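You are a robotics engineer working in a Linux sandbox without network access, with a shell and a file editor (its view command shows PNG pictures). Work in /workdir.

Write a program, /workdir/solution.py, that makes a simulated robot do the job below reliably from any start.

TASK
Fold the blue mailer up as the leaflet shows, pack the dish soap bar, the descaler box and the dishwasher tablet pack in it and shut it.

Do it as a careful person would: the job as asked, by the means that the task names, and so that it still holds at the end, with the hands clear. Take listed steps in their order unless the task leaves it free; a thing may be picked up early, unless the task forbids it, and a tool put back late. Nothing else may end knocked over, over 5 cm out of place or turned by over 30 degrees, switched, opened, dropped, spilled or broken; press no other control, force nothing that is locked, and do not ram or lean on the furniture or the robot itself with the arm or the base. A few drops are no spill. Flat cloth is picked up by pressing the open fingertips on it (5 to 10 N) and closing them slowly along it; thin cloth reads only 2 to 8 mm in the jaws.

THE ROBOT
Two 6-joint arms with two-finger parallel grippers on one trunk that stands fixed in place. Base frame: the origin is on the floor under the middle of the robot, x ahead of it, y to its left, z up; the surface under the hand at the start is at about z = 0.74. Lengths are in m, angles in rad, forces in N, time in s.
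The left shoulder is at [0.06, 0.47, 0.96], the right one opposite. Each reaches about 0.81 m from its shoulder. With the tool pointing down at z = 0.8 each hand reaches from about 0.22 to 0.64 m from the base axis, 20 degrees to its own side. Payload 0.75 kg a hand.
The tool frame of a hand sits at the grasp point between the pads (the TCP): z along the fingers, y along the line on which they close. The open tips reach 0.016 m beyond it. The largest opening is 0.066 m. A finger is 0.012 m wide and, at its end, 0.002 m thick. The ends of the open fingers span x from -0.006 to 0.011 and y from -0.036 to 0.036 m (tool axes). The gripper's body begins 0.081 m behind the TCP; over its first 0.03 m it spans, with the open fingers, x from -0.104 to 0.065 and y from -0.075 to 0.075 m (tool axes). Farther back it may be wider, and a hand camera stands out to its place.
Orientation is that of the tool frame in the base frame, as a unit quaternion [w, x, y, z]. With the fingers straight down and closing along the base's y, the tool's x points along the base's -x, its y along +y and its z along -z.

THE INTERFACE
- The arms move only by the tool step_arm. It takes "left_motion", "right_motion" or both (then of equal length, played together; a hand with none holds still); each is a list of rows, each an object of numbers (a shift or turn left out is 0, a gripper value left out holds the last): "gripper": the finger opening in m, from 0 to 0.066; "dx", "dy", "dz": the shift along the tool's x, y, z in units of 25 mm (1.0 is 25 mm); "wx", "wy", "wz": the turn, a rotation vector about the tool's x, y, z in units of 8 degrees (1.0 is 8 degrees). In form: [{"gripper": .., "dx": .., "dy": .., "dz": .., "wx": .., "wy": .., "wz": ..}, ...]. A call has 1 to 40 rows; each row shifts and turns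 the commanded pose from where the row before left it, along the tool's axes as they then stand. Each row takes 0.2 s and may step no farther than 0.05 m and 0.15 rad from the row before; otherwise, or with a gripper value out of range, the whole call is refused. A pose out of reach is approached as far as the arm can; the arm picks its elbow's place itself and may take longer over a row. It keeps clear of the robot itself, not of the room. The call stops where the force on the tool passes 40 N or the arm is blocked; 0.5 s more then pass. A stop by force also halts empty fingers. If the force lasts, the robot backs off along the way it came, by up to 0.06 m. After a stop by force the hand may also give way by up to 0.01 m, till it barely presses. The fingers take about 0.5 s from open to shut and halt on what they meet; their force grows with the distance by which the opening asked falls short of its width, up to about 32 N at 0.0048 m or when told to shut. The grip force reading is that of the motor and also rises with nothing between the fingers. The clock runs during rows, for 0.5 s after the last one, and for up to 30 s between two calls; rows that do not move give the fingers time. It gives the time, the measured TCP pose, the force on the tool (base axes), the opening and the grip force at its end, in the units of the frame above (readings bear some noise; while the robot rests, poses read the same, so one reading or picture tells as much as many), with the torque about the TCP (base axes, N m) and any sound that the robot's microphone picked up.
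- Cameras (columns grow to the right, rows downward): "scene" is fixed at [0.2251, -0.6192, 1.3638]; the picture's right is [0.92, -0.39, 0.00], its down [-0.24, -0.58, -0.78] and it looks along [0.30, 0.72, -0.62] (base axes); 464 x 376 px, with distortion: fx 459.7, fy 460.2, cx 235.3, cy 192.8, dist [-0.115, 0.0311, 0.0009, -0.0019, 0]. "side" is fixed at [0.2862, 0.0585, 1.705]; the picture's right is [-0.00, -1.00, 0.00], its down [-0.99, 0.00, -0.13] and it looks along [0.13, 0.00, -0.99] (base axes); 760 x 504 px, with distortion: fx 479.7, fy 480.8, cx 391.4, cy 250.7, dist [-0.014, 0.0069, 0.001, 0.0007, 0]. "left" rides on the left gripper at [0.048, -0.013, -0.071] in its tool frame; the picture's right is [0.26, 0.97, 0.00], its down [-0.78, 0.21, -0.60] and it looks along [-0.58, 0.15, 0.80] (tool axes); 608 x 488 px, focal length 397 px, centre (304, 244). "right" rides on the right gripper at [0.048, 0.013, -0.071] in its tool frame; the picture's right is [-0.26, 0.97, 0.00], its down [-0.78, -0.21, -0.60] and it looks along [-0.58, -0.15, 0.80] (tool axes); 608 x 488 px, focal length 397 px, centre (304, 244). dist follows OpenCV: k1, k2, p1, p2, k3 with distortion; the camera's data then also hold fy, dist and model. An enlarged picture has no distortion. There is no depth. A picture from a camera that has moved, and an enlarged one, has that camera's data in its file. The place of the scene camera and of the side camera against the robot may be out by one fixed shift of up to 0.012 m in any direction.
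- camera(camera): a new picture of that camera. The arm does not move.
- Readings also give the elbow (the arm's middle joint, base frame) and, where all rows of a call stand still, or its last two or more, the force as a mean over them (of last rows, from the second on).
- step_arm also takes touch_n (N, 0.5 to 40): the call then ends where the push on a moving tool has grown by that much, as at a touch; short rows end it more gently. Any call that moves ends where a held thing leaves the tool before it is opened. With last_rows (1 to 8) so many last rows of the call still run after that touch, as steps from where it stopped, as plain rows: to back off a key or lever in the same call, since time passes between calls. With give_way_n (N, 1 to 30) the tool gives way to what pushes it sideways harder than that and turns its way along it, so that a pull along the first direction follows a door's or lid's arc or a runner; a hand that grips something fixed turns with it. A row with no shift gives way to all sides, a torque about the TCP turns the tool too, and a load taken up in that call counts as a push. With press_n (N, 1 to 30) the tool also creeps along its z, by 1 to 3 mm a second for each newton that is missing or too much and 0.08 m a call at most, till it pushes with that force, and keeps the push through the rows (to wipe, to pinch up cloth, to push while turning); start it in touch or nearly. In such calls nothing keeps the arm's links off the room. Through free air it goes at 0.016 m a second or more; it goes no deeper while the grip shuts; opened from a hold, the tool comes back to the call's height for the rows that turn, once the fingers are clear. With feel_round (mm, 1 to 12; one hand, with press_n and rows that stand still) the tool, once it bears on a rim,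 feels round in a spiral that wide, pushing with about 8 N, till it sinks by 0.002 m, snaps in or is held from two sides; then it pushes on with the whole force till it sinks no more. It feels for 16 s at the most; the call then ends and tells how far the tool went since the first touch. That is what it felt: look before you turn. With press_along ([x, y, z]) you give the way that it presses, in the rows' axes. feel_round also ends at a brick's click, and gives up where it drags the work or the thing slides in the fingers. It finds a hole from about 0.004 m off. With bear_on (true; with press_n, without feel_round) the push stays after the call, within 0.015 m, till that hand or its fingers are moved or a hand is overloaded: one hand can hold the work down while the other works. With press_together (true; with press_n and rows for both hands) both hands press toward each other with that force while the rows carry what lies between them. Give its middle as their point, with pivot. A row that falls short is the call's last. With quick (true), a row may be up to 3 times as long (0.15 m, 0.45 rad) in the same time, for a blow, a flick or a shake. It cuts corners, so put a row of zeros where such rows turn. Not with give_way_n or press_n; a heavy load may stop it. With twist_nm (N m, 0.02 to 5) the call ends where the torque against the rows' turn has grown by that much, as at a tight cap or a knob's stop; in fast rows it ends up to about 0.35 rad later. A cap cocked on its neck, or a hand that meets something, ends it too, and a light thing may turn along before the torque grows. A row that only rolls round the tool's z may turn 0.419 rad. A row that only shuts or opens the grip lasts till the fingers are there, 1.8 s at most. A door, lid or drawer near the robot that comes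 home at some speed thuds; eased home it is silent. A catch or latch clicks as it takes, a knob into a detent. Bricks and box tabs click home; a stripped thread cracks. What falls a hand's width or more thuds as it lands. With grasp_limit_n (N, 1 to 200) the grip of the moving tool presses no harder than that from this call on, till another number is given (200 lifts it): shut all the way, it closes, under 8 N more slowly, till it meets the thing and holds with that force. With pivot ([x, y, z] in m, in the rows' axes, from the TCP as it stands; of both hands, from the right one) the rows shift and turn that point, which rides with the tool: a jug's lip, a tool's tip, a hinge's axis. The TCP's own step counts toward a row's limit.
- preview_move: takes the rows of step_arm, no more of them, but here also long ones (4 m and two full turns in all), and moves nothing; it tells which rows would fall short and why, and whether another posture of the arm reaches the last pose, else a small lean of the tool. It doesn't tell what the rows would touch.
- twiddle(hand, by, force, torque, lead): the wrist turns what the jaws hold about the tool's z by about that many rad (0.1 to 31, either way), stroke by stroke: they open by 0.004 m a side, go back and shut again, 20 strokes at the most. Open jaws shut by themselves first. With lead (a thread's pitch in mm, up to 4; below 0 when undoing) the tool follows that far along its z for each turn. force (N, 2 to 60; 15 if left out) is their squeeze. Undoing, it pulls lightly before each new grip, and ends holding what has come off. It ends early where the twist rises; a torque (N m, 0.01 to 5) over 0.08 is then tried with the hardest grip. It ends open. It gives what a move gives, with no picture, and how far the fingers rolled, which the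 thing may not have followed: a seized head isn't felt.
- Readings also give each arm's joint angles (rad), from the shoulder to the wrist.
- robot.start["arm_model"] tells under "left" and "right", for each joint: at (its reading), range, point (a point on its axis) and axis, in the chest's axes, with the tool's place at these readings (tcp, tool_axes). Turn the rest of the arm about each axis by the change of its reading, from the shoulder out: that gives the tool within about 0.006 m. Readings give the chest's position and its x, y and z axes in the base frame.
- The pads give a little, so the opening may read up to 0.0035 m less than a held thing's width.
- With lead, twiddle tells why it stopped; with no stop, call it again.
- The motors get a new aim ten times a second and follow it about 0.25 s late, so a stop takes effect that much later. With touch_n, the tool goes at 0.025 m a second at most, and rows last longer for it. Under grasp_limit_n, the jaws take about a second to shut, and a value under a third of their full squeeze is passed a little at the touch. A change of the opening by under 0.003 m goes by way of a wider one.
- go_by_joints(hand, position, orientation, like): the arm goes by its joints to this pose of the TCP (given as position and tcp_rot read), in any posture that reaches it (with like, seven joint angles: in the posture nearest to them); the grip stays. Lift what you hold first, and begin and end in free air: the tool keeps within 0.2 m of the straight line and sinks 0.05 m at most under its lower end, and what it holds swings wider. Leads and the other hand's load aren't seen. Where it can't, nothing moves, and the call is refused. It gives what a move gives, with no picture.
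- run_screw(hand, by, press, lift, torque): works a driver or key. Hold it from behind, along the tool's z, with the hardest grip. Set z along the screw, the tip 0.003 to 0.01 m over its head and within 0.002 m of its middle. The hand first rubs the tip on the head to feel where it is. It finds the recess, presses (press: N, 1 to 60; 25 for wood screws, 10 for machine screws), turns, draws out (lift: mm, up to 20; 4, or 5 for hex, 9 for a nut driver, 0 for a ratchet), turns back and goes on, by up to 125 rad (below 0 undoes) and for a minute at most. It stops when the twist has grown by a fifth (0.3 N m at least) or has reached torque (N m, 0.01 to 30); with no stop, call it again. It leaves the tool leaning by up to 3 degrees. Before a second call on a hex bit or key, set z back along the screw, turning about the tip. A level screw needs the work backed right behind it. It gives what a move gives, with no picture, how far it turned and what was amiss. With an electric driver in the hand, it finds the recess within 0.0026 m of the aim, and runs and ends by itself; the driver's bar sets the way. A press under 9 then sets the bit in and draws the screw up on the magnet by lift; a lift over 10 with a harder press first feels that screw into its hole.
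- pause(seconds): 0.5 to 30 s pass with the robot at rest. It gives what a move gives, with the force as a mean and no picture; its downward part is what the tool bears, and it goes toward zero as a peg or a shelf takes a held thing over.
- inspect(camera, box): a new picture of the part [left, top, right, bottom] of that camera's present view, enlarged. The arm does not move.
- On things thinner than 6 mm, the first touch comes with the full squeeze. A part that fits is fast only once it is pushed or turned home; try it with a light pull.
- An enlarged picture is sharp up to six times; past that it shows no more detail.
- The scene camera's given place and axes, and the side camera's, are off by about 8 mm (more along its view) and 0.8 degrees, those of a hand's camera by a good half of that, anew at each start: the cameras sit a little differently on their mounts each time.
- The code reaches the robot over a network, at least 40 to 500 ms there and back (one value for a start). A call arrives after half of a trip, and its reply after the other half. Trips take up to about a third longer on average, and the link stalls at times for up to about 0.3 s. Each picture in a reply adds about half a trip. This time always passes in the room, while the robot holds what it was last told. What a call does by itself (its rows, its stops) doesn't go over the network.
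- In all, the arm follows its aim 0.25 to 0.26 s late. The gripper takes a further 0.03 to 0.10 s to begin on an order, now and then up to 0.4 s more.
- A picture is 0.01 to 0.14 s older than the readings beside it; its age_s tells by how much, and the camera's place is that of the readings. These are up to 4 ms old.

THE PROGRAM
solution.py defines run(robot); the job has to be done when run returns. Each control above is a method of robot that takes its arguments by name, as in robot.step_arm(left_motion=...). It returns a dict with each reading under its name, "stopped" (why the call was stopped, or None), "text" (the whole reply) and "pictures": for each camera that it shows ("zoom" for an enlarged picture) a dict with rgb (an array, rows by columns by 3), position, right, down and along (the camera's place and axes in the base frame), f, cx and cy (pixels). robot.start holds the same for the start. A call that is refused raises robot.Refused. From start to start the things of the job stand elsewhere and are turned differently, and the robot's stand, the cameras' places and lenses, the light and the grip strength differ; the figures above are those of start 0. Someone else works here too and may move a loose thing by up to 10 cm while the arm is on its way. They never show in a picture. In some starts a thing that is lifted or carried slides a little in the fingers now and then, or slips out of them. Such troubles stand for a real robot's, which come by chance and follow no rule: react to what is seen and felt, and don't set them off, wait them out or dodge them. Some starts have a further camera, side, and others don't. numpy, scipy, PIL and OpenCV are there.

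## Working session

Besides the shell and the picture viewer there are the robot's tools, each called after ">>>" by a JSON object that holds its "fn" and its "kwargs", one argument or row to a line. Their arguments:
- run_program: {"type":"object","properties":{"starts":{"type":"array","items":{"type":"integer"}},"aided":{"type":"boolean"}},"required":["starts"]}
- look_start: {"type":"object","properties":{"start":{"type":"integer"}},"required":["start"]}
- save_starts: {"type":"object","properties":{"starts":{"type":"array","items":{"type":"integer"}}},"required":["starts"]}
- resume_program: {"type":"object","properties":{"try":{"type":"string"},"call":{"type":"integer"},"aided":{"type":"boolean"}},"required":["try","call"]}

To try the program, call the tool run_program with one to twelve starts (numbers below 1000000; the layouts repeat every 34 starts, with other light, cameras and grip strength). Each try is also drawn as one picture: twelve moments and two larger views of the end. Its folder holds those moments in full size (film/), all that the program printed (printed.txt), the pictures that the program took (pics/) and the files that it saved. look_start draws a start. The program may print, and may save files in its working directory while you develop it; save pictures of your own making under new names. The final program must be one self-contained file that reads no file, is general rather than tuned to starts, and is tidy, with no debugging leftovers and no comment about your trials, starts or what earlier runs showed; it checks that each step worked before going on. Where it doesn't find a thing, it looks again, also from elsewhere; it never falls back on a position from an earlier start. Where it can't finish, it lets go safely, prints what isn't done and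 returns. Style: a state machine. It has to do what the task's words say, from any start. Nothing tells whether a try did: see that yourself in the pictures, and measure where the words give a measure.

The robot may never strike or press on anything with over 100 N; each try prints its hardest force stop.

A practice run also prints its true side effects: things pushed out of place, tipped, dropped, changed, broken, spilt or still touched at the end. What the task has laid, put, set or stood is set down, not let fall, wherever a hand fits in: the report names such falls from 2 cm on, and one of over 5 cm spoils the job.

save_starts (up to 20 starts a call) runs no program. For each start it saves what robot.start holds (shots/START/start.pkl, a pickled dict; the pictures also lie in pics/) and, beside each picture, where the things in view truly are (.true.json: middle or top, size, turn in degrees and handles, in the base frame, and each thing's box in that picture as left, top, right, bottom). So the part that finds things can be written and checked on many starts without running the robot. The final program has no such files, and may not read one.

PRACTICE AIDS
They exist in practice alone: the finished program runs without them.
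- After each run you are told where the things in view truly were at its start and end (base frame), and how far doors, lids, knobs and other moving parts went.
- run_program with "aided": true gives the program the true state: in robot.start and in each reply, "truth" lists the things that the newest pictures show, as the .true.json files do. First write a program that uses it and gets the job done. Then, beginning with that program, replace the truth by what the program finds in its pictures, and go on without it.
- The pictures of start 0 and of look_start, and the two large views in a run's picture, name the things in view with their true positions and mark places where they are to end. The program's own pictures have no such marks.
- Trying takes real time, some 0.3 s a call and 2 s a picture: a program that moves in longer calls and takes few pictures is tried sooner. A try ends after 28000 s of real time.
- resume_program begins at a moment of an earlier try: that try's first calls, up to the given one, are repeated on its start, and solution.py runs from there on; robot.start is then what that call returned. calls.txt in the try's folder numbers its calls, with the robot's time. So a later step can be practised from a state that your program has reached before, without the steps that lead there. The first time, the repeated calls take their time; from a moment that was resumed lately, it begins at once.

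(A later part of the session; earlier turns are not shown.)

```bash
cd /workdir; ls; ls dev dev/final tools; wc -l dev/final/*.py dev/x.py dev/e25.py dev/e26.py dev/e32.py
```

```text
dev
pics
runs
shots
solution.py
start0
tmp
tools
dev:
arm.py
base.py
e1.py
e10.py
e11.py
e12.py
e13.py
e14.py
e15.py
e16.py
e17.py
e18.py
e19.py
e2.py
e20.py
e21.py
e22.py
e23.py
e24.py
e25.py
e26.py
e27.py
e28.py
e29.py
e3.py
e30.py
e31.py
e32.py
e4.py
e5.py
e6.py
e7.py
e8.py
e9.py
final
harness.py
kin.py
model.py
none.py
second.py
shape.py
x.py

dev/final:
10_geometry.py
20_arm.py
30_mailer.py
40_view.py
50_calibration.py
60_room.py
70_body.py
90_job.py

tools:
build.py
des.py
dry.py
ev.py
fl.py
geo.py
lg.py
lib.py
mk.py
mont.py
ov.py
plot.py
pr.sh
show.py
  119 dev/final/10_geometry.py
  181 dev/final/20_arm.py
  122 dev/final/30_mailer.py
  135 dev/final/40_view.py
   66 dev/final/50_calibration.py
   23 dev/final/60_room.py
   97 dev/final/70_body.py
   34 dev/final/90_job.py
  202 dev/x.py
  103 dev/e25.py
   42 dev/e26.py
   43 dev/e32.py
 1167 total
```

```bash
cd /workdir; cat dev/final/10_geometry.py dev/final/20_arm.py dev/final/30_mailer.py
```

```text
"""Fold the blue mailer, pack the soap, the descaler and the tablet pack in it, and shut it.

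Lengths are in mm, with z counted from the table top. Angles are in degrees, joint angles in radians.
The mailer's frame lies under the middle of its base, with x toward the lid and y to the left.
A side is +1 (left) or -1 (right); an end is +1 (back) or -1 (front).
"""
import itertools

import cv2
import numpy as np
from scipy import ndimage
from scipy.optimize import least_squares
from scipy.spatial import cKDTree
from scipy.spatial.transform import Rotation

LEFT, RIGHT = 1, -1
BACK, FRONT = 1, -1
SIDES = {LEFT: "left", RIGHT: "right"}
ENDS = {BACK: "back", FRONT: "front"}
X, Y, Z = np.eye(3)
TABLE_TOP = np.array([0, 0, 0.74])


class Trouble(Exception):
    """A step could not be done as planned."""


# ---------------------------------------------------------------- geometry

def sin(degrees):
    return np.sin(np.radians(degrees))


def cos(degrees):
    return np.cos(np.radians(degrees))


def unit(v):
    return np.asarray(v, float) / np.linalg.norm(v)


def in_mm(point):
    return (np.asarray(point, float) - TABLE_TOP) * 1000


def rotation(vector):
    return cv2.Rodrigues(np.asarray(vector, float))[0]


def rotation_vector(matrix):
    return Rotation.from_matrix(matrix).as_rotvec()


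def pose(axes, origin):
    T = np.eye(4)
    T[:3, :3], T[:3, 3] = axes, origin
    return T


def shift(x=0, y=0, z=0):
    return pose(np.eye(3), [x, y, z])


def turn(axis, degrees, about=(0, 0, 0)):
    axes = rotation(np.radians(degrees) * np.asarray(axis))
    return pose(axes, about - axes @ about)


def on_table(x, y, yaw=0):
    return shift(x, y) @ turn(Z, yaw)


def place_of(T):
    """x, y and yaw of a pose."""
    return np.array([T[0, 3], T[1, 3], np.degrees(np.arctan2(T[1, 0], T[0, 0]))])


def inverse(T):
    return pose(T[:3, :3].T, -T[:3, :3].T @ T[:3, 3])


def apply(T, points):
    return np.asarray(points) @ T[:3, :3].T + T[:3, 3]


def axes_from(z, x):
    z = unit(z)
    x = unit(x - z * np.dot(x, z))
    return np.stack([x, np.cross(z, x), z], 1)


def difference(A, B):
    """The shift and the rotation vector that lead from A to B, in the common frame."""
    return np.r_[B[:3, 3] - A[:3, 3], rotation_vector(B[:3, :3] @ A[:3, :3].T)]


def displaced(T, step):
    return pose(rotation(step[3:]) @ T[:3, :3], T[:3, 3] + step[:3])


def line(A, B, pace, swing=0.1):
    """Poses from A (left out) to B, no more than pace mm and swing rad apart."""
    step = difference(A, B)
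    n = int(np.ceil(max(np.linalg.norm(step[:3]) / pace, np.linalg.norm(step[3:]) / swing, 1)))
    return [displaced(A, step * (i + 1) / n) for i in range(n)]


def grid(*axes):
    return np.stack(np.meshgrid(*axes, indexing="ij"), -1).astype(float)


def block(x, y, z, spacing=10):
    """Points on the surface of a box."""
    points = grid(*[np.linspace(a, b, int((b - a) / spacing) + 2) for a, b in (x, y, z)])
    surface = np.ones(points.shape[:3], bool)
    surface[1:-1, 1:-1, 1:-1] = False
    return points[surface]


# ---------------------------------------------------------------- the arms

FINGERTIP = np.array([3.5, 0, 16])
OPEN = 66


def finger_points():
    points = []
    for z in np.r_[16, 12, np.arange(6, -82, -7.0)]:
        xs = np.interp(z, [-66, -58, 16], [-29, -28, -1.5]), np.interp(z, [-81, -62, -52, -36, 16], [16, 27, 27, 17, 8.5])
        ys = np.interp(z, [-81, 16], [6, 0]), np.interp(z, [-81, -42, 16], [27, 24, 1.8])
        points += [(x, y, z) for x in np.linspace(*xs, 3) for y in ys]
    return np.array(points)


FINGER = finger_points()
GRIPPER_BODY = np.vstack([block((-25, 15), (-75, 75), (-110, -81), 14), block((15, 30), (-45, 45), (-110, -81), 20),
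                          block((-104, -55), (-22, 22), (-145, -83), 16), block((-32, 28), (-30, 30), (-230, -110), 22)])


def hand_points(side, opening):
    """Points on the surface of a gripper, in its tool frame."""
    finger = FINGER + opening / 2 * Y
    camera = block((42, 65), (-12, 12), (-90, -65), 13) - side * 13 * Y
    return np.vstack([finger, finger * [1, -1, 1], GRIPPER_BODY, camera])


class Arm:
    """One arm: its kinematics, where it truly is, and the orders that make its soft joints follow an aim."""

    JOINTS = [0, 1, 3, 4, 5, 6]
    FRICTION_LAG = np.radians([0.25, 0.27, 0.24, 0.12, 0.15, 0.3])
    SAG = np.radians([0, 1.0, 0.98, 3.5, 0.7, 0])
    STIFFNESS = np.array([45, 265, 227, 12, 60, 12.0])
    PER_METRE = np.array([1e-3, 1e-3, 1e-3, 1, 1, 1])

    def __init__(self, start, side):
        self.side, self.name = side, SIDES[side]
        model = start["arm_model"][self.name]
        chest = pose(np.array(start["chest axes"], float).T, in_mm(start["chest position"]))
        self.rest, self.limits, points, axes = (np.array(model[key], float)[self.JOINTS]
                                                for key in ("at", "range", "point", "axis"))
        self.points = apply(chest, 1000 * points)
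        self.axes = np.array([unit(chest[:3, :3] @ axis) for axis in axes])
        self.tool = pose(Rotation.from_matrix(chest[:3, :3] @ np.array(model["tool_axes"]).T).as_matrix(),
                         apply(chest, 1000 * np.array(model["tcp"])))
        self.cross = np.array([np.cross(np.eye(3), axis) for axis in self.axes])
        self.offsets = np.zeros(6)
        self.read(start)
        self.grip = self.opening
        self.camera = inverse(self.read_pose) @ camera_pose(start["pictures"][self.name])
        self.held = np.zeros((0, 3))
        self.forget_orders()

    def read(self, reply):
        w, x, y, z = reply[self.name + "_tcp_rot"]
        self.read_pose = pose(Rotation.from_quat([x, y, z, w]).as_matrix(), in_mm(reply[self.name + "_position"]))
        self.joints, _ = self.solve(self.read_pose, np.array(reply[self.name + "_joint angles"])[self.JOINTS])
        self.opening = 1000 * reply[self.name + "_opening"]

    def forget_orders(self):
        """Take the place where the arm is as its aim, as the robot does after a stop."""
        self.goal = self.joints.copy()
        self.drift, self.trim, self.load = np.zeros(6), np.zeros(6), np.zeros(3)
        self.order = self.order_for(self.goal)
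        self.anchored = False

    def chain(self, q):
        """The tool's pose, and each joint's point and axis."""
        angle = (q - self.rest)[:, None, None]
        turns = np.eye(3) + np.sin(angle) * self.cross + (1 - np.cos(angle)) * self.cross @ self.cross
        R, p, points, axes = np.eye(3), np.zeros(3), [], []
        for joint, point, axis in zip(turns, self.points, self.axes):
            points.append(R @ point + p)
            axes.append(R @ axis)
            R, p = R @ joint, p + R @ (point - joint @ point)
        return pose(R, p) @ self.tool, np.array(points), np.array(axes)

    def solve(self, target, q):
        for _ in range(25):
            T, points, axes = self.chain(q)
            error = difference(T, target) * self.PER_METRE
            if np.abs(error).max() < 2e-5:
                break
            J = np.hstack([np.cross(axes, T[:3, 3] - points), axes]).T * self.PER_METRE[:, None]
            step = np.linalg.solve(J.T @ J + 1e-5 * np.eye(6), J.T @ error)
            q = q + step * min(1, 0.4 / np.abs(step).max())
        return q, np.abs(error).max() < 1e-3

    def pose_at(self, q):
        return self.chain(q + self.offsets)[0]

    @property
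    def pose(self):
        return self.pose_at(self.joints)

    @property
    def aim(self):
        return self.pose_at(self.goal)

    def allows(self, q):
        return bool((q > self.limits[:, 0] + 0.03).all() and (q < self.limits[:, 1] - 0.03).all())

    def posture(self, target):
        """Joint readings that put the tool at target with the wrist bent its usual way, or None."""
        if np.linalg.norm(apply(target, -200 * Z) - self.points[1]) > 615:
            return None
        for roll, spin in ((0, 0), (1.3, -2), (-1.3, 2)):
            q, found = self.solve(target, np.array([0.9, 0.4, 1.8, roll, 0.9, spin]))
            if q[4] < 0:
                q, found = self.solve(target, q + [0, 0, 0, np.pi, -2 * q[4], np.pi])
            q = (q - self.offsets + np.pi) % (2 * np.pi) - np.pi
            if found and self.allows(q):
                return q
        return None

    def trace(self, poses):
        """Joint readings along poses that follow on from the present aim."""
        q, path = self.goal + self.offsets, []
        for T in poses:
            q, found = self.solve(T, q)
            if not (found and self.allows(q - self.offsets)):
                raise Trouble(f"the {self.name} arm cannot reach {np.round(T[:3, 3])}")
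            path.append(q - self.offsets)
        return path

    def order_for(self, q):
        """The joint angles to ask for so that the arm rests at q, bearing its weight and pushing with its load."""
        T, points, axes = self.chain(q)
        levers = [np.cross(axes, p - points) / 1000 for p in (points[2], points[4], apply(T, [-50, 0, -120]), T[:3, 3])]
        index = np.arange(6)
        sag = self.SAG * (0.6 * levers[0][:, 2] * (index < 2) + 1.12 * levers[1][:, 2] * (index < 3) + levers[2][:, 2])
        lag = self.FRICTION_LAG + 0.41 * np.abs(sag) * (index < 3)
        return q + sag + levers[3] @ self.load / self.STIFFNESS + self.drift * lag + self.trim

    def subdivided(self, path, pace, swing):
        """The joint path with points put in, so that the tool steps no more than pace mm and swing rad."""
        points, a = [], self.goal
        for b in path:
            n = max(1, int(np.ceil(np.abs(b - a).max() / 0.22)))
            while True:
                part = np.linspace(a, b, n + 1)
                poses = [self.pose_at(q) for q in part]
                steps = np.array([difference(A, B) for A, B in zip(poses, poses[1:])])
                excess = max(np.linalg.norm(steps[:, :3], axis=1).max() / pace,
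                             np.linalg.norm(steps[:, 3:], axis=1).max() / swing)
                if excess <= 1.02:
                    break
                n = max(n + 1, int(n * excess))
            points += list(part[1:])
            a = b
        return points

    def rows(self, path, load):
        """Rows for step_arm along a joint path, over which the push changes evenly to load (N, base axes)."""
        rows, before = [], self.chain(self.order)[0]
        for q, push in zip(path, np.linspace(self.load, load, len(path) + 1)[1:]):
            self.drift = np.clip(self.drift + (q - self.goal) / 0.002, -1, 1)
            self.goal, self.load = q, push
            self.order = self.order_for(q)
            after = self.chain(self.order)[0]
            step = inverse(before) @ after
            values = np.r_[step[:3, 3] / 25, np.degrees(rotation_vector(step[:3, :3])) / 8]
            rows.append(dict(zip(("dx", "dy", "dz", "wx", "wy", "wz"), values.tolist())))
            before = after
        return rows

    def learn(self):
        """Take up half of the error that is left after a free move."""
        self.trim = self.trim + np.where(np.abs(self.drift) > 0.9, 0.5 * (self.goal - self.joints), 0)

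    def shape(self, q, opening=None):
        """Points on the gripper, on what it holds and on the forearm."""
        T, points, axes = self.chain(q + self.offsets)
        hand = np.vstack([hand_points(self.side, self.grip if opening is None else opening), self.held])
        across = axes_from(axes[3], axes[4])
        ring = 35 * np.array([[cos(a), sin(a), 0] for a in range(0, 360, 45)]) @ across.T
        spine = points[4] - np.arange(0, 300, 30)[:, None] * across[:, 2] * np.sign(across[:, 2] @ (points[4] - points[2]))
        return np.vstack([apply(T, hand), (spine[:, None] + ring).reshape(-1, 3)])


# ---------------------------------------------------------------- the mailer

CARD = 2.8
HALF_DEPTH, HALF_WIDTH = 45.55, 83.3
WALL, WALL_TOP, LID = 63, 6.85, 87.6
EAR_CREASE, EAR_END = 79.9, 121
WING_CREASE, TUCK_CREASE = 72.3, 196


def panel_table():
    """For each panel: its parent, its outline on the flat blank, and a point and the direction of its crease."""
    def mirrored(half):
        return half + [(x, -y) for x, y in half[::-1]]

    table = {
        "base": (None, mirrored([(-45.55, 83.3), (45.55, 83.3)]), (0, 0), (1, 0)),
        "front": ("base", mirrored([(-97, 2), (-101, 8.5), (-107.8, 11.3), (-107.8, 79.9), (-45.55, 79.9)]),
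                  (-45.55, 0), (0, 1)),
        "back": ("base", mirrored([(45.55, 79.9), (108.4, 79.9)]), (45.55, 0), (0, -1)),
        "lid": ("back", mirrored([(108.4, 72.3), (196, 72.3)]), (108.4, 0), (0, -1)),
        "tuck": ("lid", mirrored([(196, 67.2), (230, 67.2), (239, 65.5), (246.3, 60.6), (251, 53.5), (252.7, 45)]),
                 (196, 0), (0, -1))}
    outer = [(-45.5, 83.3), (-46.7, 89.5), (-46.7, 146.3), (46.7, 146.3), (46.7, 89.5), (45.5, 83.3)]
    top = [(-42.4, 146.3), (-42.3, 153.15), (42.3, 153.15), (42.4, 146.3)]
    inner = [(-42.3, 153.15), (-39.2, 213.9), (39.2, 213.9), (42.3, 153.15)]
    ear = [(49, 79.9), (49, 116.6), (53.2, 121), (90.3, 121), (104.9, 96), (106, 79.9)]
    wing = [(111.7, 72.3), (112.8, 81), (117.2, 92.8), (124.9, 104), (136.5, 116.2), (148.5, 125.6), (170.2, 125.6),
            (189.6, 72.3)]
    for k, side in SIDES.items():
        for name, parent, outline in (("outer", "base", outer), ("top", side + " outer", top),
                                      ("inner", side + " top", inner), ("back ear", "back", ear),
                                      ("front ear", "front", [(-x, y) for x, y in ear[::-1]]), ("wing", "lid", wing)):
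            table[f"{side} {name}"] = (parent, [(x, k * y) for x, y in outline[::k]], (0, k * outline[0][1]), (k, 0))
    return table


PANELS = panel_table()
NAMES = list(PANELS)
OUTLINES = [np.array(outline) for _, outline, _, _ in PANELS.values()]
CREASE_POINTS = np.array([[*point, 0] for _, _, point, _ in PANELS.values()], float)
CREASE_AXES = np.array([[*axis, 0] for _, _, _, axis in PANELS.values()], float)


def hinges_above(name):
    return [] if name == "base" else [name] + hinges_above(PANELS[name][0])


MOVED_BY = np.array([[hinge in hinges_above(name) for hinge in NAMES] for name in NAMES])


def panel_poses(angles):
    """For each panel, the transform from the flat blank to the mailer's frame."""
    poses = {"base": shift(z=CARD / 2)}
    for name, point, axis in zip(NAMES[1:], CREASE_POINTS[1:], CREASE_AXES[1:]):
        poses[name] = poses[PANELS[name][0]] @ turn(axis, angles.get(name, 0), point)
    return poses


def panel_map():
    labels = np.full((1040, 1040), 255, np.uint8)
    for index, outline in enumerate(OUTLINES):
        cv2.fillPoly(labels, [np.int32((outline[:, ::-1] * 2 + 520) * 16)], index, shift=4)
    return labels


PANEL_MAP = panel_map()


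def panel_at(points):
    """Index of the panel at points of the flat blank; 255 beside it."""
    cells = np.clip(np.rint(points[..., :2] * 2 + 520), 0, 1039).astype(int)
    return PANEL_MAP[cells[..., 0], cells[..., 1]]


def edge_samples(spacing=4):
    """Points along the panels' edges: panel index, place, outward normal, and whether the edge is a cut one."""
    rows = []
    for index, outline in enumerate(OUTLINES):
        for a, b in zip(outline, np.roll(outline, -1, 0)):
            along, count = unit(b - a), max(1, int(np.linalg.norm(b - a) / spacing))
            for point in a + (b - a) * (np.arange(count)[:, None] + 0.5) / count:
                at_tab = abs(point[0]) < 12 and abs(point[1]) > 213
                if not at_tab:
                    rows.append([index, *point, -along[1], along[0]])
    rows = np.array(rows)
    return rows[:, 0].astype(int), rows[:, 1:3], rows[:, 3:], panel_at(rows[:, 1:3] + 1.2 * rows[:, 3:]) == 255


EDGE_PANEL, EDGE_POINT, EDGE_NORMAL, EDGE_IS_CUT = edge_samples()
CARD_POINTS = np.vstack([grid(np.arange(-108, 253, 6), np.arange(-213, 214, 6), [0]).reshape(-1, 3),
                         np.c_[EDGE_POINT - 0.6 * EDGE_NORMAL, 0 * EDGE_PANEL]])
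CARD_POINTS = CARD_POINTS[panel_at(CARD_POINTS) < 255]


class Mailer:
    """What is known of the mailer: its pose on the table and the angle of each crease."""

    def __init__(self, frame, angles=None):
        self.frame = frame
        self.angles = {name: 0.0 for name in NAMES[1:]} | (angles or {})

    def changed(self, frame=None, **angles):
        return Mailer(self.frame if frame is None else frame, self.angles | angles)

    def poses(self):
        return self.frame @ np.array(list(panel_poses(self.angles).values()))

    def points(self):
        T = self.poses()[panel_at(CARD_POINTS)]
        return np.einsum("nij,nj->ni", T[:, :3, :3], CARD_POINTS) + T[:, :3, 3]

    def first_hit(self, eye, rays):
        """How many ray lengths from the eye each ray meets a face of the card; infinity if it does not."""
        poses = self.poses()
        origins = np.einsum("pji,pj->pi", poses[:, :3, :3], eye - poses[:, :3, 3])[:, None]
        directions = rays @ poses[:, :3, :3]
        slope = np.where(np.abs(directions[..., 2]) > 1e-9, directions[..., 2], 1e-9)
        reach = (np.sign(origins[..., 2]) * CARD / 2 - origins[..., 2]) / slope
        inside = panel_at(origins[..., :2] + reach[..., None] * directions[..., :2]) == np.arange(len(NAMES))[:, None]
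        return np.where(inside & (reach > 0), reach, np.inf).min(0)
```

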